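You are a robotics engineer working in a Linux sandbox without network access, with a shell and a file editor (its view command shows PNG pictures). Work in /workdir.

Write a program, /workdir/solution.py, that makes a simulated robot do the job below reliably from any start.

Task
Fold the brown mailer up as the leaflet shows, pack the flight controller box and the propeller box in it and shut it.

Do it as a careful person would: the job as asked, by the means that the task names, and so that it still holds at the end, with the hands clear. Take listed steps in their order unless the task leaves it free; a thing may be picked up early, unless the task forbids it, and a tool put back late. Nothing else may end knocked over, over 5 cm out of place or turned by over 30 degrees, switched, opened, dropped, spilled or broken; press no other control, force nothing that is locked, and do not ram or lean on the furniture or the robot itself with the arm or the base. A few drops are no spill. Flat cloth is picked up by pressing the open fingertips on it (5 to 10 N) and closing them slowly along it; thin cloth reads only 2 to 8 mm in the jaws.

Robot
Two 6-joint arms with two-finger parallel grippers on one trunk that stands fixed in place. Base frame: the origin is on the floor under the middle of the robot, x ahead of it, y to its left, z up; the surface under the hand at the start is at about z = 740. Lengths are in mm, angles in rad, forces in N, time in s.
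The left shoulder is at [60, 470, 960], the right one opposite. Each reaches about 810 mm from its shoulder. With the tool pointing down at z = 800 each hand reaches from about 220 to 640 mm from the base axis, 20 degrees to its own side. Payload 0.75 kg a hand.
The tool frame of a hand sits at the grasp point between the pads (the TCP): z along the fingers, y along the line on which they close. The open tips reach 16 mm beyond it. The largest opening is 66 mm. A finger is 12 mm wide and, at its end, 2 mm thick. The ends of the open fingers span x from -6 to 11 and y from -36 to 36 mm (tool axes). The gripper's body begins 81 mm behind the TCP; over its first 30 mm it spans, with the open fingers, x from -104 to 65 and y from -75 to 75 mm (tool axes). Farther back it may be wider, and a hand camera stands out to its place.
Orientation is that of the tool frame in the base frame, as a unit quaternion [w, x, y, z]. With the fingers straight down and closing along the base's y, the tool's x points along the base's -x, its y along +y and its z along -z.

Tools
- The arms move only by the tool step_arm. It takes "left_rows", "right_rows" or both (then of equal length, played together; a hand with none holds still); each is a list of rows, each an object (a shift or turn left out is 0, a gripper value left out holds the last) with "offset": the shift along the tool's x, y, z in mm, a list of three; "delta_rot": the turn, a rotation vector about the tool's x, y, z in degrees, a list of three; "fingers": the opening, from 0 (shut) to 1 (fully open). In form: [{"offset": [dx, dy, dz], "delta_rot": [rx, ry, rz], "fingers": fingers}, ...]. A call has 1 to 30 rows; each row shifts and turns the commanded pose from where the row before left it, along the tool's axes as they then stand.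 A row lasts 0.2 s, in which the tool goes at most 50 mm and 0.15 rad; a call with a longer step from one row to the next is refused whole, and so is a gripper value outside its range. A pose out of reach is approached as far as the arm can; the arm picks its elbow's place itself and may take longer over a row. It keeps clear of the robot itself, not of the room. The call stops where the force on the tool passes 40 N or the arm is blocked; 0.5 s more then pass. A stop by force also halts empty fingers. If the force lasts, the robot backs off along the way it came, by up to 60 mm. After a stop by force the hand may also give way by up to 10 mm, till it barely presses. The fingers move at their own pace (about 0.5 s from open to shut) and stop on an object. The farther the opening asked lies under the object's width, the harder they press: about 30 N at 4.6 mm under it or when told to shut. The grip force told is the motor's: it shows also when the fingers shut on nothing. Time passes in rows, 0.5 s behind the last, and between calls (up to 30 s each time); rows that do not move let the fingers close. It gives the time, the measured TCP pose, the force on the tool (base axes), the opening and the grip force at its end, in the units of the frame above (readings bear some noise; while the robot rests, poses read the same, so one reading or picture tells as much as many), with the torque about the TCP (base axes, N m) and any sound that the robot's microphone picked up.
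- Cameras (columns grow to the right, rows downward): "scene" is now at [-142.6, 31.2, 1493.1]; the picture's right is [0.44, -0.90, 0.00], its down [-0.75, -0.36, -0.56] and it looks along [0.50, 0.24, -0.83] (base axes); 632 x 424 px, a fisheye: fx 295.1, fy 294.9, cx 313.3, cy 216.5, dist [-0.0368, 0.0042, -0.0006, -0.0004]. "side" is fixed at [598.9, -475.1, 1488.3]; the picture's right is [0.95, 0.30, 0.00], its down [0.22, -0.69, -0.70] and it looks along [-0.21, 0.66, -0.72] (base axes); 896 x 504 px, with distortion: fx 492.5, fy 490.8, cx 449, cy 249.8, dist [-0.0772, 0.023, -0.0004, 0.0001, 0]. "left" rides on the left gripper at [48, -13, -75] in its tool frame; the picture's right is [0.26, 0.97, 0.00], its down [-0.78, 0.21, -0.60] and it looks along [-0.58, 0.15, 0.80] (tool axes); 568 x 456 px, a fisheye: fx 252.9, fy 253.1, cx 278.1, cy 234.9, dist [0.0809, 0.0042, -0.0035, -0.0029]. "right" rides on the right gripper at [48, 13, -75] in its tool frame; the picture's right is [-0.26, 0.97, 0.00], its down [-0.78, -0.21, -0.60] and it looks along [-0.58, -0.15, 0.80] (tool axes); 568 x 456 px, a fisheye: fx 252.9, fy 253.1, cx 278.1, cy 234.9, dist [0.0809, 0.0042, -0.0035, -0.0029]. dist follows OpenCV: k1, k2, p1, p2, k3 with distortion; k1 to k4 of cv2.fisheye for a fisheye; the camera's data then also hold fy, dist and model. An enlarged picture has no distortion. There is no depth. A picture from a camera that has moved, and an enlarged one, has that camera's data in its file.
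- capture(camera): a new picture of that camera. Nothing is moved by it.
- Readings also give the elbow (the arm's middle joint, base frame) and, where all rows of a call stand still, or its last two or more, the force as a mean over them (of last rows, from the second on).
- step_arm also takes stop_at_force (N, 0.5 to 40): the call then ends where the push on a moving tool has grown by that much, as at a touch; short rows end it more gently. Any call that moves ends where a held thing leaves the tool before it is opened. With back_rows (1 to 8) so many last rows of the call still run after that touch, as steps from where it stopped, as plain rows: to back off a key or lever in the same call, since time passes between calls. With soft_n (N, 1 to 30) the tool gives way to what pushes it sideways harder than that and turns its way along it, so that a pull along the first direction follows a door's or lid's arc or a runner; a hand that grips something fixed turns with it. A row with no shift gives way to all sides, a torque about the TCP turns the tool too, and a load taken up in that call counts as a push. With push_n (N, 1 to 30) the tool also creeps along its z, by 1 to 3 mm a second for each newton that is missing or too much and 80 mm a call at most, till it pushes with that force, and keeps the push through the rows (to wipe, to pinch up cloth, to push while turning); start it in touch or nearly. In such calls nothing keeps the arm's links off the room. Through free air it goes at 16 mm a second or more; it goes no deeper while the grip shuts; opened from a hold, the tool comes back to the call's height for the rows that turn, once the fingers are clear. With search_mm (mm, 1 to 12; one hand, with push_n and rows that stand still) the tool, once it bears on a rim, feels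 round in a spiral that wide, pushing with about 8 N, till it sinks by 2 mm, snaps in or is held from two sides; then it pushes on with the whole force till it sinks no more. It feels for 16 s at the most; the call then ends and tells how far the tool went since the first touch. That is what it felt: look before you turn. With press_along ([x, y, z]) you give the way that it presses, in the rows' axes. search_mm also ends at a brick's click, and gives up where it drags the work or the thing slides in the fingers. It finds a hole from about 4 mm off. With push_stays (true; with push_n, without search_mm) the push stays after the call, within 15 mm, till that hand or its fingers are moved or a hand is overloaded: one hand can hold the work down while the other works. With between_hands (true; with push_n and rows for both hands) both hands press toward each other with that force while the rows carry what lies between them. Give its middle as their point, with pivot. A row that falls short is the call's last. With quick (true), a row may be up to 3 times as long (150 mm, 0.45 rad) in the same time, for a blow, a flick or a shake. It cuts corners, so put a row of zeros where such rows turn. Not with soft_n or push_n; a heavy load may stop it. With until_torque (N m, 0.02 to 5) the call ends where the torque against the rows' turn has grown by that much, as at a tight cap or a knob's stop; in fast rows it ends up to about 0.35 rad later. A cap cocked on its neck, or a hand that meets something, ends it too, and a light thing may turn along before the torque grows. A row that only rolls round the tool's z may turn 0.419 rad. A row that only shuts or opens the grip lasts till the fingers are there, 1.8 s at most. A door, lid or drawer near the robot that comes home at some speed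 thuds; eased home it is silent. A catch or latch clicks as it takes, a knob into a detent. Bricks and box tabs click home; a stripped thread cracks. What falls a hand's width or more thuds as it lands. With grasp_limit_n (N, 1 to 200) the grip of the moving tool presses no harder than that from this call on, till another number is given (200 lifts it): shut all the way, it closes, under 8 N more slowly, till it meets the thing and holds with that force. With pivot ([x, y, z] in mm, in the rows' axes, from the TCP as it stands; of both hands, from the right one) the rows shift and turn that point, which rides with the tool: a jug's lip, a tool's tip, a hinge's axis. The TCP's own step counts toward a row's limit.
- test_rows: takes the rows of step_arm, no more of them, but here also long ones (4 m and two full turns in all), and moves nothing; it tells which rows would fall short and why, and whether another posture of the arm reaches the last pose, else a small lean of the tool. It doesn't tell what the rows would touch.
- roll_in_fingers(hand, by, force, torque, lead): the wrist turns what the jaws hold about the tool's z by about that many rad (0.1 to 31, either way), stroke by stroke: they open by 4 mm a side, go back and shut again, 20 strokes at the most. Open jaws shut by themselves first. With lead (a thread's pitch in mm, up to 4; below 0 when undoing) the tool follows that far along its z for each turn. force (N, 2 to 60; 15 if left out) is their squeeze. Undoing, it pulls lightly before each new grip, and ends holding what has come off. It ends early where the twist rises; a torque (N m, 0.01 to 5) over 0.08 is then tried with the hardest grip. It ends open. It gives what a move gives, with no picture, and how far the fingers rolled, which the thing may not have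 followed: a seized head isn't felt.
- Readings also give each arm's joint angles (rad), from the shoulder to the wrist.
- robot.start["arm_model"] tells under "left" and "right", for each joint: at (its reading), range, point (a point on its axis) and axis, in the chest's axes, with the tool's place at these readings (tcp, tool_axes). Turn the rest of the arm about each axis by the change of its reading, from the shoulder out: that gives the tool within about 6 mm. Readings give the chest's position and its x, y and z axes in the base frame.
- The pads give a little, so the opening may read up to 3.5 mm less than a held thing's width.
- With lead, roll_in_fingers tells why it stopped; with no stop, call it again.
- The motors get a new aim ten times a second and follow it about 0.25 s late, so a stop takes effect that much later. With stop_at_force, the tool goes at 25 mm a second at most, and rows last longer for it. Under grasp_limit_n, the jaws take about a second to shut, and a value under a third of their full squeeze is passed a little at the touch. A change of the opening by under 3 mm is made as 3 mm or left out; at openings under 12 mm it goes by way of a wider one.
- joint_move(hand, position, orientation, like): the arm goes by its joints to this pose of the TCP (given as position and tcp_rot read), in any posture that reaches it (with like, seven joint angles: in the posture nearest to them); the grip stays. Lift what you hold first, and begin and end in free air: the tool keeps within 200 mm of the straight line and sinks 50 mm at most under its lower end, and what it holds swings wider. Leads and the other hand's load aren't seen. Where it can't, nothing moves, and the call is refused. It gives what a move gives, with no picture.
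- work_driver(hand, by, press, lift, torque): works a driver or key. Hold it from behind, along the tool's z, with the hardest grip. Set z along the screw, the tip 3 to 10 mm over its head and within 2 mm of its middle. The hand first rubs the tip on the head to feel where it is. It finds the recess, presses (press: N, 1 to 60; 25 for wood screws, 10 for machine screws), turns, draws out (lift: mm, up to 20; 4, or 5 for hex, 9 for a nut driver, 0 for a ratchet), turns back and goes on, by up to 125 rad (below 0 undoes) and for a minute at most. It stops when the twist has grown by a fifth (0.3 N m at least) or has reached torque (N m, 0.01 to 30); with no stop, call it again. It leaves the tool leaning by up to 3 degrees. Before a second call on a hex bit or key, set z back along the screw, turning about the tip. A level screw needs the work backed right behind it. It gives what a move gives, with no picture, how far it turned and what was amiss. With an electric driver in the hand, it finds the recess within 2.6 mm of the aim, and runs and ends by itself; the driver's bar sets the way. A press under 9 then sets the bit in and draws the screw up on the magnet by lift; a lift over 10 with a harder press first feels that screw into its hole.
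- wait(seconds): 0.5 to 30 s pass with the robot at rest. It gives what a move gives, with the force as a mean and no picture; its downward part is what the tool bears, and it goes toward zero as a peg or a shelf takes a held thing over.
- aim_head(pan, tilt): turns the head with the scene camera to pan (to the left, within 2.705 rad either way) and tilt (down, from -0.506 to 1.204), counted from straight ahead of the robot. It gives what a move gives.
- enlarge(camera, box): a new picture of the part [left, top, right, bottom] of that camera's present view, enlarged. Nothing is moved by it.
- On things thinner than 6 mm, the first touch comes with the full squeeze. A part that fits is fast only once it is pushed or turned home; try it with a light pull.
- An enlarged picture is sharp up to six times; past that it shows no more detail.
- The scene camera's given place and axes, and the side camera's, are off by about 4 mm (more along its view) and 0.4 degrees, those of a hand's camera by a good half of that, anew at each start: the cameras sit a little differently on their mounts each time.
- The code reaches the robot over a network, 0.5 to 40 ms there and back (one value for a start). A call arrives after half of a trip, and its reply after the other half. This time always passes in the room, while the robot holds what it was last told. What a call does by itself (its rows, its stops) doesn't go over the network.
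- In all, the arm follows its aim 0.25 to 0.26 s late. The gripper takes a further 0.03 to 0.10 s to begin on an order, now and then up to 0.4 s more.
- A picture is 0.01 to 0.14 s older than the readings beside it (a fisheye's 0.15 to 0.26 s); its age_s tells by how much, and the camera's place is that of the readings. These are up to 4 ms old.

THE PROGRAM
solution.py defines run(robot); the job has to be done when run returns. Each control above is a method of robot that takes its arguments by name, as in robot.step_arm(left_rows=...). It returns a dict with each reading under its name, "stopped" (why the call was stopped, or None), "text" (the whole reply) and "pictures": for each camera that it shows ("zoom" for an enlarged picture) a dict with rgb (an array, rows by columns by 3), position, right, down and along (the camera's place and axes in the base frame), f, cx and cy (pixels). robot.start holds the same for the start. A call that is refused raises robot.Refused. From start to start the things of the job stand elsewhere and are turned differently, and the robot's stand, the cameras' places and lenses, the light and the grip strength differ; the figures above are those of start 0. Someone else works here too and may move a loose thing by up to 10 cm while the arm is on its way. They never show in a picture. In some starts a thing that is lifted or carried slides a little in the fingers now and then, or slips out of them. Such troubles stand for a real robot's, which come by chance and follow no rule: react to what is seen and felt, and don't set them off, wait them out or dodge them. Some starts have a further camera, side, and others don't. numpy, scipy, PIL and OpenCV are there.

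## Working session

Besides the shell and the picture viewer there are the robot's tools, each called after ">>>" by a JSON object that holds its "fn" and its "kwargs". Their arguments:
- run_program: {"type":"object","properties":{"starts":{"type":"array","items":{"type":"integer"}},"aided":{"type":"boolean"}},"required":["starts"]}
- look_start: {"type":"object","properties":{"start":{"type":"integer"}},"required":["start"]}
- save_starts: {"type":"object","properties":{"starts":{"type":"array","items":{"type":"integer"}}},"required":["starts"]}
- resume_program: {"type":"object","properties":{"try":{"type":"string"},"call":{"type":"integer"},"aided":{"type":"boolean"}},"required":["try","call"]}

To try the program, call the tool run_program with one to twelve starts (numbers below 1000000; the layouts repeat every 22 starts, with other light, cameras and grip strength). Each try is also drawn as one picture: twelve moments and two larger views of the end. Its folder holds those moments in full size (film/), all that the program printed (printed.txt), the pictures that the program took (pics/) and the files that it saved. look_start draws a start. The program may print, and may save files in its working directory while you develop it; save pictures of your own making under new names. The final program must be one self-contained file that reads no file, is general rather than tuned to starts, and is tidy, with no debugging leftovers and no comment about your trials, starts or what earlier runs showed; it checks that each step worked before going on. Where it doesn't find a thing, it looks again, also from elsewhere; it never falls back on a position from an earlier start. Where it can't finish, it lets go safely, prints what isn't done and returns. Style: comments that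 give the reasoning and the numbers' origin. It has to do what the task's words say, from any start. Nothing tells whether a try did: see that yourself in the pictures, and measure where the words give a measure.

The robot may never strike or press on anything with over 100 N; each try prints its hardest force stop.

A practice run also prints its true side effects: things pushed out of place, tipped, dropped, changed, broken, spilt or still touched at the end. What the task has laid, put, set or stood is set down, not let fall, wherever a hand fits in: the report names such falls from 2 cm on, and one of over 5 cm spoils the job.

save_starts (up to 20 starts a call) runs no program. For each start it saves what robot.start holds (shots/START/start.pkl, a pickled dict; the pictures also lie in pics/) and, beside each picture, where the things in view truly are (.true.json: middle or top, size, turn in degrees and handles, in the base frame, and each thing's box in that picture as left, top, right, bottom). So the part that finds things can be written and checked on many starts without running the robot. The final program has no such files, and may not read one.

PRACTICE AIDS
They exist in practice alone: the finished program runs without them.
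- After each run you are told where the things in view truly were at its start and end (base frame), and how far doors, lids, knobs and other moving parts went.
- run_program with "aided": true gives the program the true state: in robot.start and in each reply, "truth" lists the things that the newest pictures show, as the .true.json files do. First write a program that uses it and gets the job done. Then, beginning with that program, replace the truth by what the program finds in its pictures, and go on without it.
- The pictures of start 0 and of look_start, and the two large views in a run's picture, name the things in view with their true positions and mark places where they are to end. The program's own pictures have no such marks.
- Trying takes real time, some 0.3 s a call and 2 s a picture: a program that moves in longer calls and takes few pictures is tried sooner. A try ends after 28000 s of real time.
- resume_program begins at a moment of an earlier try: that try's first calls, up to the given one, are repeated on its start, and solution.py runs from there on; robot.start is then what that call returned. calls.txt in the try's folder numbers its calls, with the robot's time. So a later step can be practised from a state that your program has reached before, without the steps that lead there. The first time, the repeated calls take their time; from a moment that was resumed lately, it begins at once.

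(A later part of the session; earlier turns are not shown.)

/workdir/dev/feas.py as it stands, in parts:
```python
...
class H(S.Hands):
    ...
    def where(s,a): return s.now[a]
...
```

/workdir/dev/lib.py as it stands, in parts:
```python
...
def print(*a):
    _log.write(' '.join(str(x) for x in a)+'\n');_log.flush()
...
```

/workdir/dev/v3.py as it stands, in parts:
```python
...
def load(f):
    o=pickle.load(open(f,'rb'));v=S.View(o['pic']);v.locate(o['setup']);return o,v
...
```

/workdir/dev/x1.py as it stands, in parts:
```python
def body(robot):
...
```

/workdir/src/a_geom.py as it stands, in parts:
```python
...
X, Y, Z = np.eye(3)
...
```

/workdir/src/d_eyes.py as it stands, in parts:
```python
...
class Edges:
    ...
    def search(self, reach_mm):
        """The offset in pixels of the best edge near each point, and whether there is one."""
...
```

```bash
cd /workdir; cat > dev/x2.py <<'E'
import pickle,glob,re,numpy as np
np.set_printoptions(precision=1,suppress=True,linewidth=200)
o=pickle.load(open(glob.glob('/workdir/runs/049*/body.pkl')[0],'rb'))
D=[]
for arm,st,p,R,t in o:
    if "row 2 (row 2: the arm would meet" in t: x=140+float(re.search(r'short by ([\d.]+)',t)[1]);D.append((arm,st,p,R,x,1))
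    elif 'every' in t: D.append((arm,st,p,R,140,0))
R=np.array([d[3] for d in D]);X=np.array([d[4] for d in D]);hit=np.array([d[5] for d in D])>0;P=np.array([d[2] for d in D])
from scipy.optimize import least_squares
def pred(v):
    v=v.reshape(-1,4);pts=v[:,:3];return (v[:,3][None]-np.einsum('nj,kj->nk',R[:,0,:],pts)),P[:,2,None]+np.einsum('nj,kj->nk',R[:,2,:],pts)
def res(v):
    a,z=pred(v);r=a.max(1)-X
    return np.where(hit,r,np.maximum(r,0))[low]
low=(P[:,2]<810)
v0=np.array([[0,0,-216,212],[-100,0,-135,190],[0,60,-100,185],[0,-60,-100,185],[55,0,-100,185],[0,0,-10,180]],float).ravel()
s=least_squares(res,v0,loss='soft_l1',f_scale=3);print(s.x.reshape(-1,4));r=res(s.x);print(len(r),np.percentile(r,[2,10,25,50,75,90,98]))
a,z=pred(s.x);k=a.argmax(1);r=a.max(1)-X
print(np.bincount(k[hit&low]))
for i in np.argsort(z[np.arange(len(k)),k]):
    if (hit[i] and abs(r[i])>6) or (not hit[i] and r[i]>6): print(D[i][0][0],np.array(D[i][1]),P[i].round(),'hit',hit[i],'x',X[i],'part',k[i],'z',z[i,k[i]].round(),'err',r[i].round())
E
python3 dev/x2.py
```

```text
[[ -80.9   12.9 -150.2  127.4]
 [ -35.1  -19.2 -211.   175. ]
 [  -1.9   50.1 -101.3  207. ]
 [  -9.3  -38.3  -72.5  207.8]
 [  36.9   38.9  -54.4  184. ]
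 [  -2.8  -22.5  -20.9  202.3]]
143 [-38.9 -17.4  -4.7  -0.    5.1  17.4  27.1]
[ 0 27 45 40 18 13]
l [ 14.2  53.  -86.2] [400. 190. 743.] hit True x 221.0 part 4 z 751.0 err -10.0
r [  19.8   55.8 -107.7] [400.  67. 760.] hit True x 210.0 part 5 z 756.0 err -6.0
l [ 17.8  48.8 -81.3] [400. 235. 760.] hit True x 215.0 part 4 z 771.0 err -9.0
l [ 17.1  31.9 -81.3] [400. 191. 743.] hit True x 225.0 part 4 z 772.0 err -17.0
r [-51.2  56.5 -21.9] [400. -34. 743.] hit True x 330.0 part 2 z 780.0 err -19.0
r [   7.2   35.7 -133.2] [400.  11. 743.] hit True x 236.0 part 3 z 784.0 err -13.0
l [  6.4  62.3 -86.6] [400. 114. 800.] hit True x 198.0 part 4 z 793.0 err 17.0
r [   7.2   17.1 -117.2] [400. -30. 743.] hit True x 228.0 part 3 z 801.0 err -13.0
r [-103.3   22.2 -144.9] [400. -54. 743.] hit True x 286.0 part 3 z 803.0 err -27.0
l [-21.1  15.5  39.6] [400.  87. 743.] hit True x 257.0 part 3 z 805.0 err -7.0
l [-23.9   8.3 -86.7] [400. 242. 760.] hit True x 213.0 part 4 z 806.0 err 9.0
l [15.1 32.8 18.2] [400. 139. 743.] hit True x 243.0 part 3 z 808.0 err -6.0
r [-65.6  44.7 -51.9] [400. -63. 743.] hit True x 313.0 part 2 z 808.0 err -14.0
l [-89.7   8.5   8. ] [400. 198. 743.] hit True x 270.0 part 3 z 809.0 err -13.0
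r [ -87.5    9.1 -152.5] [400. -23. 743.] hit True x 268.0 part 3 z 810.0 err -19.0
r [  16.     9.7 -131.3] [400. -47. 743.] hit True x 236.0 part 3 z 810.0 err -13.0
r [-53.1  24.5  25.4] [400. -47. 743.] hit True x 291.0 part 2 z 815.0 err -8.0
l [  39.2   23.7 -114.2] [400. 260. 760.] hit True x 211.0 part 4 z 816.0 err 8.0
l [ 22.5  43.2 -27.1] [400. 134. 743.] hit True x 223.0 part 3 z 820.0 err -8.0
l [-97.9  58.7  25.9] [400.  99. 743.] hit True x 380.0 part 1 z 822.0 err -11.0
r [ 29.7  24.1 123.4] [ 400. -108.  743.] hit True x 232.0 part 3 z 825.0 err -12.0
r [-96.7  22.9  51.4] [400.  30. 743.] hit True x 326.0 part 2 z 825.0 err -49.0
r [  20.    10.1 -178.1] [400. -12. 760.] hit True x 235.0 part 3 z 832.0 err 6.0
r [  30.7    7.1 -178.2] [400.  19. 760.] hit True x 235.0 part 3 z 833.0 err 6.0
r [-108.6   33.6  -82.9] [ 400. -115.  760.] hit True x 286.0 part 2 z 833.0 err -25.0
r [  -3.3   69.9 -138.6] [400. -62. 840.] hit True x 248.0 part 3 z 833.0 err -15.0
l [20.3 23.7  2.9] [400. 203. 760.] hit True x 229.0 part 3 z 835.0 err 7.0
l [ 30.1  51.3 116.6] [400. 263. 840.] hit True x 172.0 part 5 z 836.0 err 19.0
l [ 30.   48.1 139.8] [400. 158. 743.] hit True x 219.0 part 2 z 845.0 err -18.0
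r [ -2.2  69.5 125. ] [ 400. -110.  800.] hit True x 283.0 part 3 z 849.0 err -42.0
l [ 13.8  32.5 124.4] [400. 137. 743.] hit True x 261.0 part 2 z 853.0 err -39.0
r [-18.8   7.  -92.8] [400. -77. 800.] hit True x 200.0 part 4 z 857.0 err 21.0
r [-45.7  31.8  31.1] [400.  59. 800.] hit True x 266.0 part 2 z 861.0 err 18.0
r [ 19.6  52.6 -74.2] [400. -70. 800.] hit True x 194.0 part 4 z 866.0 err 16.0
r [ 39.3  71.2 -14.4] [400. -68. 840.] hit True x 166.0 part 4 z 866.0 err 28.0
l [  9.4  32.9 -88.7] [400.  90. 840.] hit True x 187.0 part 4 z 868.0 err 29.0
r [10.2 62.5 95.1] [400.  35. 800.] hit True x 195.0 part 3 z 868.0 err 10.0
r [ 26.8  70.7 108.8] [400.  60. 840.] hit True x 181.0 part 5 z 868.0 err 15.0
l [ 29.   31.3 -41.1] [400. 206. 840.] hit True x 162.0 part 5 z 869.0 err 49.0
l [-102.1    1.7   26.3] [400. 241. 800.] hit True x 231.0 part 3 z 871.0 err 17.0
r [-106.8   16.7 -105.1] [400. -94. 800.] hit True x 219.0 part 3 z 872.0 err 10.0
l [16.2 21.5  7.7] [400. 265. 800.] hit True x 225.0 part 3 z 873.0 err 14.0
l [-65.6  47.5  79.3] [400. 166. 760.] hit True x 352.0 part 1 z 873.0 err -9.0
l [-12.1  13.  -22.2] [400. 201. 800.] hit True x 232.0 part 3 z 874.0 err 11.0
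l [-24.4   7.  -39.1] [400.  99. 800.] hit True x 226.0 part 3 z 874.0 err 9.0
r [ 38.3  13.7 166.7] [400. -76. 800.] hit True x 223.0 part 3 z 876.0 err 13.0
l [  -3.9   27.  -112.8] [400. 225. 840.] hit True x 202.0 part 4 z 877.0 err 33.0
r [-93.5  46.9 -31. ] [400. -39. 840.] hit True x 267.0 part 2 z 877.0 err 42.0
l [  2.1  37.3 -50.1] [400. 262. 800.] hit True x 216.0 part 3 z 879.0 err 7.0
l [-108.2   36.2 -114.2] [400. 278. 800.] hit True x 258.0 part 2 z 880.0 err 24.0
r [-47.4  20.9   6.5] [400.  60. 800.] hit True x 249.0 part 2 z 881.0 err 33.0
l [   9.3   44.1 -133. ] [400. 101. 840.] hit True x 208.0 part 4 z 883.0 err 23.0
l [-91.4  63.6 -87.1] [400. 133. 760.] hit True x 388.0 part 1 z 884.0 err -39.0
r [-107.4    9.7  -86.7] [400. -90. 840.] hit True x 189.0 part 4 z 885.0 err 42.0
l [  13.3   13.4 -115.2] [400. 275. 840.] hit True x 201.0 part 4 z 891.0 err 30.0
r [-36.8  10.1  78.9] [400.  23. 800.] hit True x 211.0 part 2 z 892.0 err 18.0
r [-34.9  13.8 -73.5] [400. -31. 840.] hit True x 179.0 part 4 z 892.0 err 59.0
l [  7.2  33.6 169. ] [400. 149. 800.] hit True x 231.0 part 2 z 892.0 err 18.0
l [ -19.7   11.  -161. ] [400. 250. 800.] hit True x 233.0 part 2 z 893.0 err 27.0
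r [-89.7  54.1   9.1] [400.  22. 760.] hit True x 347.0 part 1 z 895.0 err -9.0
l [-12.1  20.5  73. ] [400. 273. 840.] hit True x 193.0 part 3 z 895.0 err 40.0
r [14.1 40.8 56.7] [400.  11. 840.] hit True x 204.0 part 2 z 895.0 err 18.0
l [ 1.7 47.9  1.9] [400.  87. 840.] hit True x 214.0 part 3 z 895.0 err 31.0
l [-84.5  43.3  12.9] [400. 218. 760.] hit True x 313.0 part 1 z 897.0 err 26.0
r [ 30.3  51.4 -47.8] [400. -98. 840.] hit True x 171.0 part 4 z 898.0 err 39.0
r [-28.2  33.   56.3] [400.  81. 840.] hit True x 214.0 part 2 z 898.0 err 45.0
l [-9.4 17.4 75. ] [400. 178. 840.] hit True x 190.0 part 3 z 898.0 err 40.0
r [ 9.6  4.9 42.3] [400. -79. 800.] hit True x 224.0 part 2 z 899.0 err 20.0
r [-68.6  63.1 145.7] [400. -21. 840.] hit True x 327.0 part 1 z 900.0 err 39.0
r [-90.2   0.4 -32.7] [400.  -3. 800.] hit True x 231.0 part 2 z 901.0 err 18.0
l [-74.1  20.3 -44.8] [400. 272. 840.] hit True x 209.0 part 3 z 904.0 err 43.0
l [35.5 19.9 57.8] [400. 236. 840.] hit True x 196.0 part 3 z 906.0 err 26.0
r [   6.3   10.6 -149.6] [400.  36. 840.] hit False x 140.0 part 3 z 907.0 err 95.0
l [-2.3 29.9 -0.4] [400. 124. 840.] hit False x 140.0 part 3 z 907.0 err 108.0
l [-88.   61.1  63.3] [400.  85. 840.] hit True x 348.0 part 1 z 907.0 err 31.0
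l [-24.8  22.5 -11.7] [400. 158. 840.] hit True x 212.0 part 3 z 907.0 err 43.0
l [-59.6  11.3 -17.9] [400. 243. 840.] hit True x 212.0 part 3 z 907.0 err 41.0
l [-95.5   8.  -35. ] [400. 217. 840.] hit True x 212.0 part 3 z 908.0 err 32.0
l [-87.4   9.4 -45.6] [400. 132. 840.] hit True x 208.0 part 3 z 908.0 err 31.0
r [   5.1    6.  -141.9] [400. -87. 840.] hit False x 140.0 part 3 z 909.0 err 92.0
r [ -33.1    3.5 -144.9] [400.  28. 840.] hit False x 140.0 part 3 z 910.0 err 96.0
r [ -87.7    8.3 -117.6] [400.   2. 840.] hit False x 140.0 part 3 z 910.0 err 88.0
l [39.7  5.9 74.6] [400. 265. 840.] hit False x 140.0 part 3 z 911.0 err 82.0
l [-93.3   2.5  10. ] [400. 134. 840.] hit False x 140.0 part 3 z 911.0 err 110.0
l [-20.   11.1 -48.3] [400. 256. 840.] hit True x 162.0 part 3 z 916.0 err 69.0
r [-54.4  39.9 -51.6] [400.  51. 840.] hit True x 206.0 part 2 z 917.0 err 83.0
r [-65.5  22.7 -15.3] [400.  25. 840.] hit True x 218.0 part 2 z 919.0 err 70.0
r [-107.3   43.5 -111.2] [ 400. -111.  743.] hit True x 316.0 part 1 z 919.0 err -19.0
r [-104.    53.4   24.8] [400. -81. 800.] hit True x 326.0 part 1 z 920.0 err 8.0
l [ 25.   33.6 -33.6] [400. 145. 840.] hit True x 157.0 part 3 z 921.0 err 58.0
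r [ -96.6   41.8 -104. ] [400.  -0. 743.] hit True x 311.0 part 1 z 922.0 err -17.0
r [-99.4  63.1 -29.5] [400.   6. 800.] hit True x 332.0 part 1 z 922.0 err 11.0
r [-23.7  17.1  58.7] [400.  63. 840.] hit True x 201.0 part 2 z 922.0 err 45.0
r [-64.5  40.9  40.4] [400. -38. 760.] hit True x 337.0 part 1 z 926.0 err -27.0
r [-109.    13.7  -28.5] [400.   8. 840.] hit True x 214.0 part 2 z 927.0 err 58.0
r [-82.9  11.8  47.8] [400. -48. 840.] hit True x 204.0 part 2 z 931.0 err 58.0
l [-84.2  63.3 -18.3] [400. 196. 840.] hit True x 312.0 part 1 z 932.0 err 56.0
l [-97.2  33.7 -75.2] [400. 190. 743.] hit True x 286.0 part 1 z 933.0 err -20.0
l [-73.3  17.1  46. ] [400. 108. 743.] hit True x 296.0 part 1 z 935.0 err -24.0
r [-11.    6.4  29.5] [400. -63. 840.] hit False x 140.0 part 2 z 937.0 err 114.0
r [-68.8   5.5  66. ] [400. -76. 840.] hit False x 140.0 part 2 z 937.0 err 98.0
r [-50.6  64.4 -15.4] [400.  59. 920.] hit False x 140.0 part 2 z 939.0 err 173.0
r [-56.5  39.6 -98.5] [400. -72. 840.] hit True x 208.0 part 2 z 940.0 err 50.0
l [-85.6  22.   65. ] [400. 225. 760.] hit True x 319.0 part 1 z 941.0 err -28.0
l [-103.1   33.6  -54.7] [400. 227. 760.] hit True x 285.0 part 1 z 941.0 err -12.0
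l [-105.6   71.2 -104. ] [400. 101. 840.] hit True x 292.0 part 1 z 941.0 err 59.0
r [-79.   72.5 -56.9] [400. -81. 840.] hit True x 311.0 part 1 z 941.0 err 49.0
r [-60.   69.7 -63.2] [400.  20. 840.] hit True x 293.0 part 1 z 945.0 err 33.0
l [-81.2  73.9  38.8] [400. 128. 920.] hit False x 140.0 part 1 z 946.0 err 248.0
l [ -0.2  27.6 -85.4] [400. 274. 920.] hit False x 140.0 part 4 z 949.0 err 78.0
r [26.9 45.5 82.6] [400. -25. 920.] hit False x 140.0 part 5 z 949.0 err 53.0
r [  15.3   54.4 -155.4] [400. -96. 920.] hit False x 140.0 part 3 z 950.0 err 85.0
l [-7.3 44.3 58.4] [400. 175. 920.] hit False x 140.0 part 3 z 950.0 err 101.0
l [  17.8   61.2 -131.2] [400. 257. 920.] hit False x 140.0 part 4 z 956.0 err 81.0
l [-62.9  49.9 -48.6] [400. 151. 800.] hit True x 292.0 part 1 z 958.0 err 22.0
r [-107.6   56.8    4.6] [ 400. -102.  840.] hit True x 308.0 part 1 z 959.0 err 21.0
l [22.9 66.2 17.8] [400. 225. 920.] hit False x 140.0 part 3 z 961.0 err 78.0
r [ 37.3  63.3 -27.3] [ 400. -112.  920.] hit False x 140.0 part 4 z 962.0 err 60.0
l [  24.    60.5 -131.2] [400. 267. 920.] hit False x 140.0 part 4 z 962.0 err 75.0
r [-76.9  49.1 -69.9] [ 400. -115.  800.] hit True x 296.0 part 1 z 966.0 err 7.0
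r [-108.    39.6  -24.6] [400.  32. 920.] hit False x 140.0 part 2 z 967.0 err 162.0
l [ -49.1    7.  -110.8] [400. 281. 920.] hit False x 140.0 part 4 z 968.0 err 97.0
l [  3.5   8.8 -91. ] [400. 245. 920.] hit False x 140.0 part 4 z 968.0 err 81.0
l [-73.6  37.  -14.5] [400. 178. 800.] hit True x 294.0 part 1 z 969.0 err 13.0
l [-28.   27.7  38.1] [400.  87. 920.] hit False x 140.0 part 3 z 970.0 err 118.0
r [ -31.2   23.7 -151.1] [400. -29. 920.] hit False x 140.0 part 3 z 971.0 err 110.0
r [-70.1  40.4 -20.6] [ 400. -102.  920.] hit False x 140.0 part 2 z 973.0 err 167.0
l [  19.2    0.9 -110.1] [400. 279. 920.] hit False x 140.0 part 4 z 974.0 err 92.0
l [-108.6   22.   -35.7] [400. 278. 920.] hit False x 140.0 part 3 z 975.0 err 117.0
r [-83.1  35.6  29.7] [400. -70. 920.] hit False x 140.0 part 2 z 975.0 err 161.0
l [-92.2  28.3   2.9] [400. 214. 800.] hit True x 266.0 part 1 z 975.0 err 27.0
r [-65.6  34.6  16.4] [400.  26. 920.] hit False x 140.0 part 2 z 975.0 err 160.0
r [-33.5  11.5 -98.8] [400.  -7. 920.] hit False x 140.0 part 4 z 977.0 err 81.0
l [  23.2   16.9 -135.2] [400. 142. 920.] hit False x 140.0 part 4 z 978.0 err 91.0
r [ -13.4   15.9 -133.2] [400.  59. 920.] hit False x 140.0 part 3 z 979.0 err 91.0
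l [ -7.1  57.9 -36.5] [400. 108. 920.] hit False x 140.0 part 3 z 981.0 err 102.0
l [31.1 29.5 46.2] [400. 119. 920.] hit False x 140.0 part 3 z 983.0 err 83.0
l [-45.6  10.3  58.9] [400. 234. 920.] hit False x 140.0 part 3 z 984.0 err 104.0
l [ -93.7   42.3 -113.9] [400. 143. 920.] hit False x 140.0 part 2 z 984.0 err 150.0
l [-82.1  14.8 -43.5] [400. 151. 920.] hit False x 140.0 part 3 z 986.0 err 107.0
r [ 18.1  29.  172.9] [400.  56. 920.] hit False x 140.0 part 3 z 987.0 err 96.0
l [  -0.5   41.9 -171.1] [400. 154. 920.] hit False x 140.0 part 2 z 989.0 err 117.0
r [ -90.9    5.5 -154.7] [400. -90. 920.] hit False x 140.0 part 3 z 989.0 err 105.0
r [-50.5  28.1   5.1] [400.  37. 920.] hit False x 140.0 part 2 z 990.0 err 150.0
r [-79.5  34.4 -91.7] [400. -60. 800.] hit True x 239.0 part 1 z 991.0 err 24.0
r [  34.     2.6 -132. ] [400. -83. 920.] hit False x 140.0 part 3 z 992.0 err 85.0
l [-64.6  20.1 -69.2] [400. 178. 920.] hit False x 140.0 part 3 z 992.0 err 96.0
l [26.   1.  37.3] [400. 103. 920.] hit False x 140.0 part 3 z 992.0 err 103.0
r [-41.9  69.4  78. ] [400.  69. 920.] hit False x 140.0 part 1 z 993.0 err 197.0
r [-61.4  53.8  -5.6] [ 400. -116.  840.] hit True x 271.0 part 1 z 993.0 err 44.0
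r [-80.7  43.3  36.8] [ 400. -108.  840.] hit True x 252.0 part 1 z 994.0 err 72.0
r [-12.6  27.6  31.3] [400.  52. 920.] hit False x 140.0 part 2 z 994.0 err 120.0
l [  2.2   6.5 -26.7] [400. 163. 920.] hit False x 140.0 part 3 z 995.0 err 98.0
l [-10.5  15.7 -37.1] [400. 149. 920.] hit False x 140.0 part 3 z 997.0 err 96.0
l [ -40.9   21.3 -115.2] [400. 255. 920.] hit False x 140.0 part 2 z 997.0 err 109.0
l [-50.2  22.1 -80.2] [400. 156. 920.] hit False x 140.0 part 3 z 997.0 err 88.0
l [-12.4  15.1 -45.4] [400.  85. 920.] hit False x 140.0 part 3 z 997.0 err 92.0
r [-67.   17.2  70.3] [400. -55. 800.] hit True x 231.0 part 1 z 998.0 err 27.0
l [  4.2  45.5 -65.7] [400. 103. 920.] hit False x 140.0 part 3 z 999.0 err 71.0
l [ -60.2   19.4 -145.2] [400. 120. 920.] hit False x 140.0 part 2 z 999.0 err 134.0
l [-105.8   49.9 -100.7] [400. 199. 840.] hit True x 190.0 part 1 z 1001.0 err 114.0
l [ 32.2  27.4 -25.9] [400. 141. 920.] hit False x 140.0 part 3 z 1002.0 err 78.0
l [-83.9  29.2  63.7] [400.  87. 840.] hit True x 197.0 part 1 z 1005.0 err 115.0
l [-76.6  32.9  19.5] [400. 232. 840.] hit True x 227.0 part 1 z 1005.0 err 86.0
l [-103.9   54.9   41.2] [400.  90. 920.] hit False x 140.0 part 1 z 1009.0 err 224.0
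l [-91.3  46.2 -82.4] [400. 161. 840.] hit True x 194.0 part 1 z 1009.0 err 111.0
r [34.1 45.3  5.5] [400. -83. 920.] hit False x 140.0 part 2 z 1010.0 err 72.0
r [-4.1 14.8 35.5] [400. -94. 920.] hit False x 140.0 part 2 z 1010.0 err 111.0
r [-55.2   7.9  46.5] [ 400. -101.  920.] hit False x 140.0 part 2 z 1014.0 err 114.0
r [-34.8   6.7  82.3] [400.  -5. 920.] hit False x 140.0 part 2 z 1015.0 err 82.0
r [ -65.6   33.3 -129.1] [400.   3. 840.] hit True x 223.0 part 1 z 1016.0 err 42.0
r [16.1  7.1 66.4] [400. -14. 920.] hit False x 140.0 part 2 z 1016.0 err 85.0
r [-68.1   5.8  44.9] [400. -95. 920.] hit False x 140.0 part 2 z 1016.0 err 113.0
l [ -43.     0.6 -158.3] [400. 220. 920.] hit False x 140.0 part 2 z 1021.0 err 114.0
r [-70.1   0.5  79.6] [400. -51. 920.] hit False x 140.0 part 2 z 1021.0 err 79.0
r [ -8.6   1.4 -23.6] [ 400. -100.  920.] hit False x 140.0 part 2 z 1022.0 err 113.0
r [ -66.4   31.6 -115.4] [400. -92. 840.] hit True x 212.0 part 1 z 1024.0 err 42.0
l [ 21.   35.4 148.5] [400. 237. 920.] hit False x 140.0 part 2 z 1025.0 err 87.0
r [-37.   35.7 -87. ] [400.  53. 920.] hit False x 140.0 part 2 z 1025.0 err 108.0
r [-87.9  21.1  83.1] [400. -30. 840.] hit False x 140.0 part 1 z 1026.0 err 141.0
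l [-23.   22.4  61.9] [400. 124. 840.] hit True x 200.0 part 1 z 1029.0 err 46.0
r [ 20.9  20.9 -33.7] [400. -18. 920.] hit False x 140.0 part 2 z 1030.0 err 94.0
l [-84.5  17.8  40.8] [400. 204. 840.] hit True x 205.0 part 1 z 1030.0 err 70.0
r [-60.2  18.4  81.1] [400. -11. 840.] hit True x 188.0 part 1 z 1035.0 err 76.0
r [-103.7   64.7  -42.7] [400. -95. 920.] hit False x 140.0 part 1 z 1041.0 err 201.0
l [-103.4   58.2  -64.3] [400. 274. 920.] hit False x 140.0 part 1 z 1044.0 err 193.0
r [-100.2   62.6  -42.5] [400.  19. 920.] hit False x 140.0 part 1 z 1048.0 err 200.0
l [-82.6  58.7 -82.2] [400. 197. 920.] hit False x 140.0 part 1 z 1060.0 err 198.0
l [-90.9  54.5 -79.2] [400. 122. 920.] hit False x 140.0 part 1 z 1067.0 err 189.0
r [-80.1  42.1  35. ] [400. -88. 920.] hit False x 140.0 part 1 z 1078.0 err 179.0
l [-92.2  32.   44.5] [400. 159. 920.] hit False x 140.0 part 1 z 1078.0 err 179.0
r [ -85.6   47.6 -108.2] [400.   0. 920.] hit False x 140.0 part 1 z 1081.0 err 171.0
r [-81.9  28.5  57.4] [400. -99. 920.] hit False x 140.0 part 1 z 1099.0 err 152.0
l [-84.3  37.1 -51.2] [400. 250. 920.] hit False x 140.0 part 1 z 1100.0 err 150.0
l [ -96.1   43.4 -109. ] [400. 246. 920.] hit False x 140.0 part 1 z 1100.0 err 150.0
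l [-93.3  31.5 -37.1] [400. 184. 920.] hit False x 140.0 part 1 z 1102.0 err 140.0
l [-97.8  34.4 -68.3] [400.  85. 920.] hit False x 140.0 part 1 z 1106.0 err 131.0
l [-62.6  28.3  -2.1] [400. 178. 920.] hit False x 140.0 part 1 z 1106.0 err 142.0
r [-29.9  28.3  76.7] [400. -58. 920.] hit False x 140.0 part 1 z 1110.0 err 115.0
l [-87.6  17.3  83.4] [400. 235. 920.] hit False x 140.0 part 1 z 1110.0 err 133.0
l [-87.6   6.6  85.4] [400. 256. 920.] hit False x 140.0 part 1 z 1125.0 err 95.0
```

```bash
cd /workdir; ls; ls src dev bak; wc -l src/*.py; cp -r src bak/src_0400
```

```text
__pycache__
bak
dev
pics
runs
shots
solution.py
src
start0
view
bak:
src_0055
src_0150
src_0220
src_0300
src_2345

dev:
b.sh
cal.pkl
cam.py
dry.py
e1.py
e2.py
e3.py
e4.py
feas.py
flat.py
geo0.py
grip.py
h.py
id1.py
id2.py
id3.py
id4.py
id5.py
id6.py
id7.py
l.sh
lay.py
lib.py
lib2.py
mk.sh
mont.py
p1.py
p10.py
p11.py
p12.py
p13.py
p14.py
p15.py
p2.py
p3.py
p4.py
p5.py
p6.py
p7.py
p8.py
p9.py
plan.py
prim.py
q1.py
q2.py
q3.py
q4.py
q5.py
q6.py
q7.py
r.sh
sim.py
sub.py
t0.py
t1.py
t10.py
t2.py
t3.py
t4.py
t5.py
t6.py
t7.py
t8.py
t9.py
ts.py
v.sh
v1.py
v2.py
v3.py
vt.py
x1.py
x2.py

src:
a_geom.py
b_arm.py
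c_card.py
d_eyes.py
d_find.py
e_work.py
f_fold.py
f_pack.py
g_lid.py
   70 src/a_geom.py
  217 src/b_arm.py
   95 src/c_card.py
  321 src/d_eyes.py
   66 src/d_find.py
  213 src/e_work.py
  247 src/f_fold.py
  197 src/f_pack.py
  141 src/g_lid.py
 1567 total
```

```bash
cd /workdir; cat src/a_geom.py src/b_arm.py src/c_card.py
```

```text
import re

import numpy as np
import cv2
from scipy.ndimage import gaussian_filter, map_coordinates
from scipy.spatial.transform import Rotation

# ---------------------------------------------------------------------------------------------
# Small geometry helpers. Lengths are in mm; angles that describe the card or a hand's attitude
# are in degrees, joint angles in rad.
# ---------------------------------------------------------------------------------------------
X, Y, Z = np.eye(3)
TABLE = 740.0


class Trouble(Exception):
    """A step did not work and cannot be put right."""


class Snag(Trouble):
    """A step did not work this time. The hands draw back, and it is tried again."""


def vec(*numbers):
    return np.array(numbers, float)


def unit(v):
    return v / np.linalg.norm(v)


def cos(degrees):
    return np.cos(np.radians(degrees))


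def sin(degrees):
    return np.sin(np.radians(degrees))


def wrap(degrees):
    return (degrees + 180) % 360 - 180


def blend(at, table):
    """Linear interpolation in a table that maps numbers to tuples."""
    return tuple(np.interp(at, list(table), column) for column in zip(*table.values()))


def turn(rotvec):
    """Rotation matrix of a rotation vector in rad (Rodrigues)."""
    x, y, z = rotvec
    a = np.sqrt(x * x + y * y + z * z) + 1e-12
    k = np.array([[0, -z, y], [z, 0, -x], [-y, x, 0]]) / a
    return np.eye(3) + np.sin(a) * k + (1 - np.cos(a)) * k @ k


def about(axis, degrees):
    return turn(axis * np.radians(degrees))


def rotvec_of(matrix):
    return Rotation.from_matrix(matrix).as_rotvec()


def attitude(azimuth, lean, spin):
    """Tool axes for a hand whose body leans by `lean` from the vertical toward `azimuth`.
    Before it leans, its fingers point down and its camera lies toward `spin`."""
    upright = about(Z, spin) @ np.diag([1.0, -1.0, -1.0])
    return about(vec(-sin(azimuth), cos(azimuth), 0), lean) @ upright


# ---------------------------------------------------------------------------------------------
# The arms. All poses are those of the point midway between the fingertips.
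# ---------------------------------------------------------------------------------------------
TIP = 16.0                                  # fingertips beyond the TCP
OPEN = 66.0                                 # largest opening
UPPER_ARM, FOREARM, HAND = vec(60, 0, 300), 300.0, 200.0 + TIP   # from robot.start["arm_model"]
# Joints: waist, shoulder, elbow, forearm roll, wrist pitch, wrist spin. The elbow and the wrist
# pitch are kept bent one way, which makes the inverse kinematics unique.
JOINT_RANGE = np.array([[-3.0, 3.0], [-1.8, 1.205], [0.3, 3.08], [-3.0, 3.0], [0.12, 2.17], [-3.02, 3.02]])
# The joints are springs with friction, and they sag. These figures (N m/rad; mrad; mrad per N m
# of gravity torque) come from comparing commanded with read joint angles.
STIFFNESS = vec(58, 330, 180, 40, 110, 10)
DRAG, DRAG_UNDER_LOAD = vec(4.5, 0.3, 5.4, 2, 1.7, 3.8), vec(0, 1.4, 0.5, 0, 0, 0)
SAG = vec(0, 1.6, 1.7, 0, 5.8, 0)


class Pose:
    """A waypoint: fingertip place, tool axes, opening (None keeps it) and the force to exert."""

    def __init__(self, place, axes, gap=None, force=(0, 0, 0)):
        self.place, self.axes, self.gap = np.array(place, float), axes, gap
        self.force = np.array(force, float)


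class Arm:
    """Kinematics of one arm, its calibration, and what it has last been told."""

    def __init__(self, name, reading):
        self.name, self.side = name, (1 if name == "right" else -1)
        self.shoulder = vec(60, -470 * self.side, 960)
        self.zero = np.zeros(6)             # true joint angles less the read ones
        self.restart(reading)

    def chain(self, q):
        """Fingertip place, tool axes, Jacobian and gravity torques at the joint angles q."""
        waist = turn(Z * self.side * q[0])
        upper = waist @ turn(Y * q[1])
        elbow = self.shoulder + upper @ UPPER_ARM
        fore = upper @ turn(Y * q[2]) @ turn(Z * self.side * q[3])
        wrist = elbow + FOREARM * fore[:, 2]
        axes = fore @ turn(Y * q[4]) @ turn(Z * self.side * q[5])
        tip = wrist + HAND * axes[:, 2]
        spins = np.array([self.side * Z, waist[:, 1], waist[:, 1],
                          self.side * fore[:, 2], fore[:, 1], self.side * axes[:, 2]])
        pivots = np.array([self.shoulder, self.shoulder, elbow, wrist, wrist, wrist])
        jacobian = np.hstack([np.cross(spins, tip - pivots), spins]).T
        lifts = np.cross(spins, Z)
        torque = np.zeros(6)
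        for joints, place, weight in ((2, elbow, 4), (3, wrist, 8), (6, wrist + 100 * axes[:, 2], 9)):
            torque[:joints] += weight * np.sum(lifts * (place - pivots), axis=1)[:joints] / 1000
        return tip, axes, jacobian, torque

    def solve(self, place, axes):
        """Joint angles that give this pose, or None if it is too far off."""
        d = place - HAND * axes[:, 2] - self.shoulder
        upper, crook = np.linalg.norm(UPPER_ARM), np.arctan2(UPPER_ARM[0], UPPER_ARM[2])
        c = (d @ d - upper ** 2 - FOREARM ** 2) / (2 * upper * FOREARM)
        if abs(c) > 1:
            return None
        bend, waist = np.arccos(c), np.arctan2(d[1], d[0])
        shoulder = (np.arctan2(np.hypot(d[0], d[1]), d[2]) - crook
                    - np.arctan2(FOREARM * np.sin(bend), upper + FOREARM * c))
        m = (turn(Z * waist) @ turn(Y * (shoulder + bend + crook))).T @ axes
        return vec(self.side * waist, shoulder, bend + crook, self.side * np.arctan2(m[1, 2], m[0, 2]),
                   np.arccos(np.clip(m[2, 2], -1, 1)), self.side * np.arctan2(m[2, 1], -m[2, 0]))

    def joints_for(self, place, axes, margin=0.0):
        """Joint readings that put the hand truly at this pose, or None if it is out of reach."""
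        q = self.solve(place, axes)
        if q is None:
            return None
        q = q - self.zero
        inside = np.all(q > JOINT_RANGE[:, 0] + margin) and np.all(q < JOINT_RANGE[:, 1] - margin)
        return q if inside else None

    def read_pose(self, reading):
        w, x, y, z = reading[self.name + "_tcp_rot"]
        axes = Rotation.from_quat([x, y, z, w]).as_matrix()
        return np.array(reading[self.name + "_position"]) + TIP * axes[:, 2], axes

    def read_joints(self, reading):
        """The joint angles, refined by the pose reading, which is given with more digits."""
        q = np.delete(reading[self.name + "_joint angles"], 2)
        place, axes = self.read_pose(reading)
        tip, tool, jacobian, _ = self.chain(q)
        miss = np.r_[place - tip, 200 * rotvec_of(axes @ tool.T)]
        jacobian = jacobian * vec(1, 1, 1, 200, 200, 200)[:, None]
        return q + np.linalg.solve(jacobian.T @ jacobian + 400 * np.eye(6), jacobian.T @ miss)

    def true_pose(self, q):
        return self.chain(q + self.zero)[:2]

    def restart(self, reading):
        """Take the hand's present pose as the one that it was told to go to."""
        self.q, self.play, self.force = self.read_joints(reading), np.zeros(6), np.zeros(3)
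        self.command = self.read_pose(reading)

    def aim(self):
        """The pose to command so that the soft joints come to rest at self.q and push with self.force."""
        _, _, jacobian, torque = self.chain(self.q)
        lead = (DRAG + DRAG_UNDER_LOAD * np.abs(torque)) * self.play - SAG * torque
        lead = lead + jacobian[:3].T @ self.force / STIFFNESS
        return self.chain(self.q + lead / 1000)[:2]

    def row_to(self, q, force, gap):
        """The row of step_arm that takes the hand on to the joint angles q."""
        # A joint's friction turns round as soon as it is driven 2 mrad the other way.
        drive = q - self.q + self.chain(q)[2][:3].T @ (force - self.force) / STIFFNESS / 1000
        self.q, self.force, self.play = q, force, np.clip(self.play + drive / 0.002, -1, 1)
        (from_place, from_axes), (place, axes) = self.command, self.aim()
        self.command = place, axes
        shift = place - TIP * axes[:, 2] - from_place + TIP * from_axes[:, 2]
        row = {"offset": (from_axes.T @ shift).tolist(),
               "delta_rot": np.degrees(rotvec_of(from_axes.T @ axes)).tolist()}
        if gap is not None:
            row["fingers"] = float(np.clip(gap / OPEN, 0, 1))
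        return row

    def trim(self, reading):
        """In free air, what the hand is off its aim is an error in our record of the command."""
        place, axes = self.read_pose(reading)
        want_place, want_axes = self.chain(self.q)[:2]
        slip = axes @ want_axes.T
        self.command = place + slip @ (self.command[0] - want_place), slip @ self.command[1]
        self.q = self.read_joints(reading)

    def way_to(self, pose, shares):
        """Joint angles along a straight line to the pose. In a large turn the tool's attitude follows
        the joints, so that none of them is wound past its stop."""
        start, start_axes = self.true_pose(self.q)
        end = self.joints_for(pose.place, pose.axes)
        swing = rotvec_of(pose.axes @ start_axes.T)
        way = []
        for share in shares if end is not None else ():
            between = self.q + share * (end - self.q)
            by_joints = np.abs(end - self.q)[3:].max() > 0.8
            axes = self.true_pose(between)[1] if by_joints else turn(share * swing) @ start_axes
            q = self.joints_for(start + share * (pose.place - start), axes)
            way.append(q if q is not None else between)
        if not way:
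            raise Snag(f"the {self.name} hand cannot reach {np.round(pose.place)}")
        return way


class Hands:
    """Moves both arms along waypoints that are given in the base frame."""

    def __init__(self, robot):
        self.robot, self.reading, self.clicks = robot, robot.start, 0
        self.left, self.right = Arm("left", robot.start), Arm("right", robot.start)

    def other(self, arm):
        return self.left if arm is self.right else self.right

    def where(self, arm):
        """The true pose of the hand, from the last reading."""
        return arm.true_pose(arm.read_joints(self.reading))

    def gap(self, arm):
        return self.reading[arm.name + "_finger_gap"]

    def grip(self, arm):
        return self.reading[arm.name + "_finger_force"]

    def wait(self, seconds):
        self.reading = self.robot.wait(seconds=seconds)

    def move(self, paths, step=32.0, trim=(), again=3, **options):
        """paths maps arms to lists of waypoints, which the arms pass in step with each other; step is
        the travel per row (0.2 s). The arms in trim end in free air."""
        for arm, path in paths.items():     # nothing is to move unless all of it can be done
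            for pose in path:
                arm.way_to(pose, [1])
        rows, heading_for = {arm: [] for arm in paths}, []
        for k in range(max(map(len, paths.values()))):
            goals = {arm: path[min(k, len(path) - 1)] for arm, path in paths.items()}
            count = max(self.rows_needed(arm, goal, step) for arm, goal in goals.items())
            shares = np.arange(1, count + 1) / count
            heading_for += [k] * count
            for arm, goal in goals.items():
                before = arm.force
                for share, q in zip(shares, arm.way_to(goal, shares)):
                    rows[arm].append(arm.row_to(q, before + share * (goal.force - before), goal.gap))
        for first in range(0, len(heading_for), 30):    # a call takes 30 rows
            part = {arm.name + "_rows": rows[arm][first:first + 30] for arm in rows}
            self.reading = self.robot.step_arm(**part, **options)
            self.clicks += sum(line.count("click") for line in re.findall(r"heard:.*", self.reading["text"]))
            why = self.reading["stopped"]
            if why:
                # After a stop, both arms are told to stay where they are, so a holding hand goes slack.
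                holding = {arm: [Pose(*arm.true_pose(arm.q), force=arm.force)]
                           for arm in (self.left, self.right) if arm not in paths and arm.force.any()}
                self.left.restart(self.reading)
                self.right.restart(self.reading)
                if "left the tool" not in why or not again:
                    raise Snag(why)
                # Card that merely passes between the fingers is taken for a thing that was let slip.
                if holding:
                    self.move(holding)
                k = heading_for[min(first + int(re.search(r"row (\d+)", why)[1]), len(heading_for)) - 1]
                rest = {arm: path[min(k, len(path) - 1):] for arm, path in paths.items()}
                return self.move(rest, step, trim, again - 1, **options)
        for arm in trim:
            arm.trim(self.reading)

    @staticmethod
    def rows_needed(arm, goal, step):
        """Rows of at most `step` mm, 0.11 rad and 5 N leave room for the lead within a row's limits.
        No joint turns more than 0.2 rad in a row, so that the robot keeps the posture that we reckon with."""
        way = [arm.q] + arm.way_to(goal, np.arange(1, 9) / 8)
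        poses = [arm.chain(q)[:2] for q in way]
        need = max(np.linalg.norm(goal.force - arm.force) / 5, 8 * np.abs(np.diff(way, axis=0)).max() / 0.2)
        for (p0, r0), (p1, r1) in zip(poses, poses[1:]):
            need = max(need, 8 * np.linalg.norm(p1 - p0) / step, 8 * np.linalg.norm(rotvec_of(r1 @ r0.T)) / 0.11)
        return max(1, int(np.ceil(need - 0.05)))


# ---------------------------------------------------------------------------------------------
# The mailer. Its frame has the origin on the table under the middle of the base, x to the right,
# y toward the lid and z up. The outlines were measured in enlarged pictures of the flat blank.
# ---------------------------------------------------------------------------------------------
CARD = 2.8                                  # thickness; the creases lie in its middle
WALL_Y, EAR_X, SIDE_X, WING_X = 56.5, 90.0, 93.3, 82.3     # creases on the flat blank
LID_Y, FLAP_Y, TOP_X, INNER_X = 119.4, 229.0, 156.4, 163.1
EAR_END, INNER_END, WING_END, FLAP_END = 142.5, 224.0, 136.0, 286.0
HEIGHT = LID_Y - WALL_Y


class Panel:
    """A flat piece of the blank: the panel that it hangs on, its crease and its outline."""

    def __init__(self, parent, crease_at, outward, outline):
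        self.parent, self.pivot = parent, vec(*crease_at, CARD / 2)
        self.axis = np.cross(vec(*outward, 0), Z)       # a positive turn folds it up and inward
        self.outline = np.array(outline, float)


def blank():
    def mirrored(half):
        return half + [(-x, y) for x, y in reversed(half)]

    panels = {
        "base": Panel(None, (0, 0), (0, 0), mirrored([(SIDE_X, -WALL_Y), (SIDE_X, WALL_Y)])),
        "front": Panel("base", (0, -WALL_Y), (0, -1), mirrored(
            [(3, -109.9), (7, -112.4), (10, -LID_Y), (EAR_X, -LID_Y), (EAR_X, -WALL_Y)])),
        "back": Panel("base", (0, WALL_Y), (0, 1), mirrored([(EAR_X, WALL_Y), (EAR_X, LID_Y)])),
        "lid": Panel("back", (0, LID_Y), (0, 1), mirrored([(WING_X, LID_Y), (WING_X, FLAP_Y)])),
        "flap": Panel("lid", (0, FLAP_Y), (0, 1), mirrored(
            [(77.5, FLAP_Y), (77.5, 262), (75.7, 271), (70.5, 279), (62.7, 284), (53.5, FLAP_END)])),
    }
    ear = [(EAR_X, 59.8), (138.5, 59.8), (EAR_END, 64), (EAR_END, 101.7), (117, 115.8), (EAR_X, 117.5)]
    inner = [(INNER_X, 54), (INNER_END, 51.2), (INNER_END, 40), (227.3, 38), (227.3, 20), (INNER_END, 18.5)]
    wing = [(WING_X, 122.5), (92, 124), (102, 129.5), (115, 141), (127, 155), (WING_END, 168.5),
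            (WING_END, 203.5), (WING_X, 222.5)]
    for side, s in (("left", -1), ("right", 1)):
        def add(name, parent, x, outline):
            panels[f"{side} {name}"] = Panel(parent, (s * x, 0), (s, 0), [(s * u, v) for u, v in outline])

        add("front ear", "front", EAR_X, [(x, -y) for x, y in ear])
        add("back ear", "back", EAR_X, ear)
        add("outer", "base", SIDE_X, [(SIDE_X, -58), (TOP_X, -58), (TOP_X, 58), (SIDE_X, 58)])
        add("top", side + " outer", TOP_X, [(TOP_X, -54.2), (INNER_X, -54.2), (INNER_X, 54.2), (TOP_X, 54.2)])
        add("inner", side + " top", INNER_X, inner + [(x, -y) for x, y in reversed(inner)])
        add("wing", "lid", WING_X, wing)
    return panels


PANELS = blank()
CREASES = [name for name in PANELS if name != "base"]


def carried_by(name):
    return [name] + [far for child in CREASES if PANELS[child].parent == name for far in carried_by(child)]


CARRIED = {name: carried_by(name) for name in CREASES}      # the panels that turn with each crease


class Mailer:
    """Where the mailer lies and how far each crease is folded."""

    def __init__(self, x, y, heading, angles=None):
        self.origin, self.heading = vec(x, y, TABLE), heading   # heading: where its x axis points
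        self.angles = dict.fromkeys(CREASES, 0.0) | (angles or {})

    @property
    def axes(self):
        return about(Z, self.heading)

    def local(self, place):
        return self.axes.T @ (place - self.origin)

    def pose(self, place, axes, gap=None, force=(0, 0, 0)):
        """A waypoint that is given in the mailer's frame."""
        frame = self.axes
        return Pose(self.origin + frame @ place, frame @ axes, gap, frame @ np.array(force, float))

    def panel_frames(self):
        """For each panel the rotation and shift that take it from the flat blank to the base frame."""
        frames = {"base": (self.axes, self.origin)}
        for name in CREASES:
            panel = PANELS[name]
            rotation, shift = frames[panel.parent]
            fold = about(panel.axis, self.angles[name])
            frames[name] = rotation @ fold, shift + rotation @ (panel.pivot - fold @ panel.pivot)
        return frames

    def corners(self):
        """Each panel's outline in the base frame."""
        return {name: np.c_[PANELS[name].outline, np.full(len(PANELS[name].outline), CARD / 2)] @ rotation.T + shift
                for name, (rotation, shift) in self.panel_frames().items()}
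```

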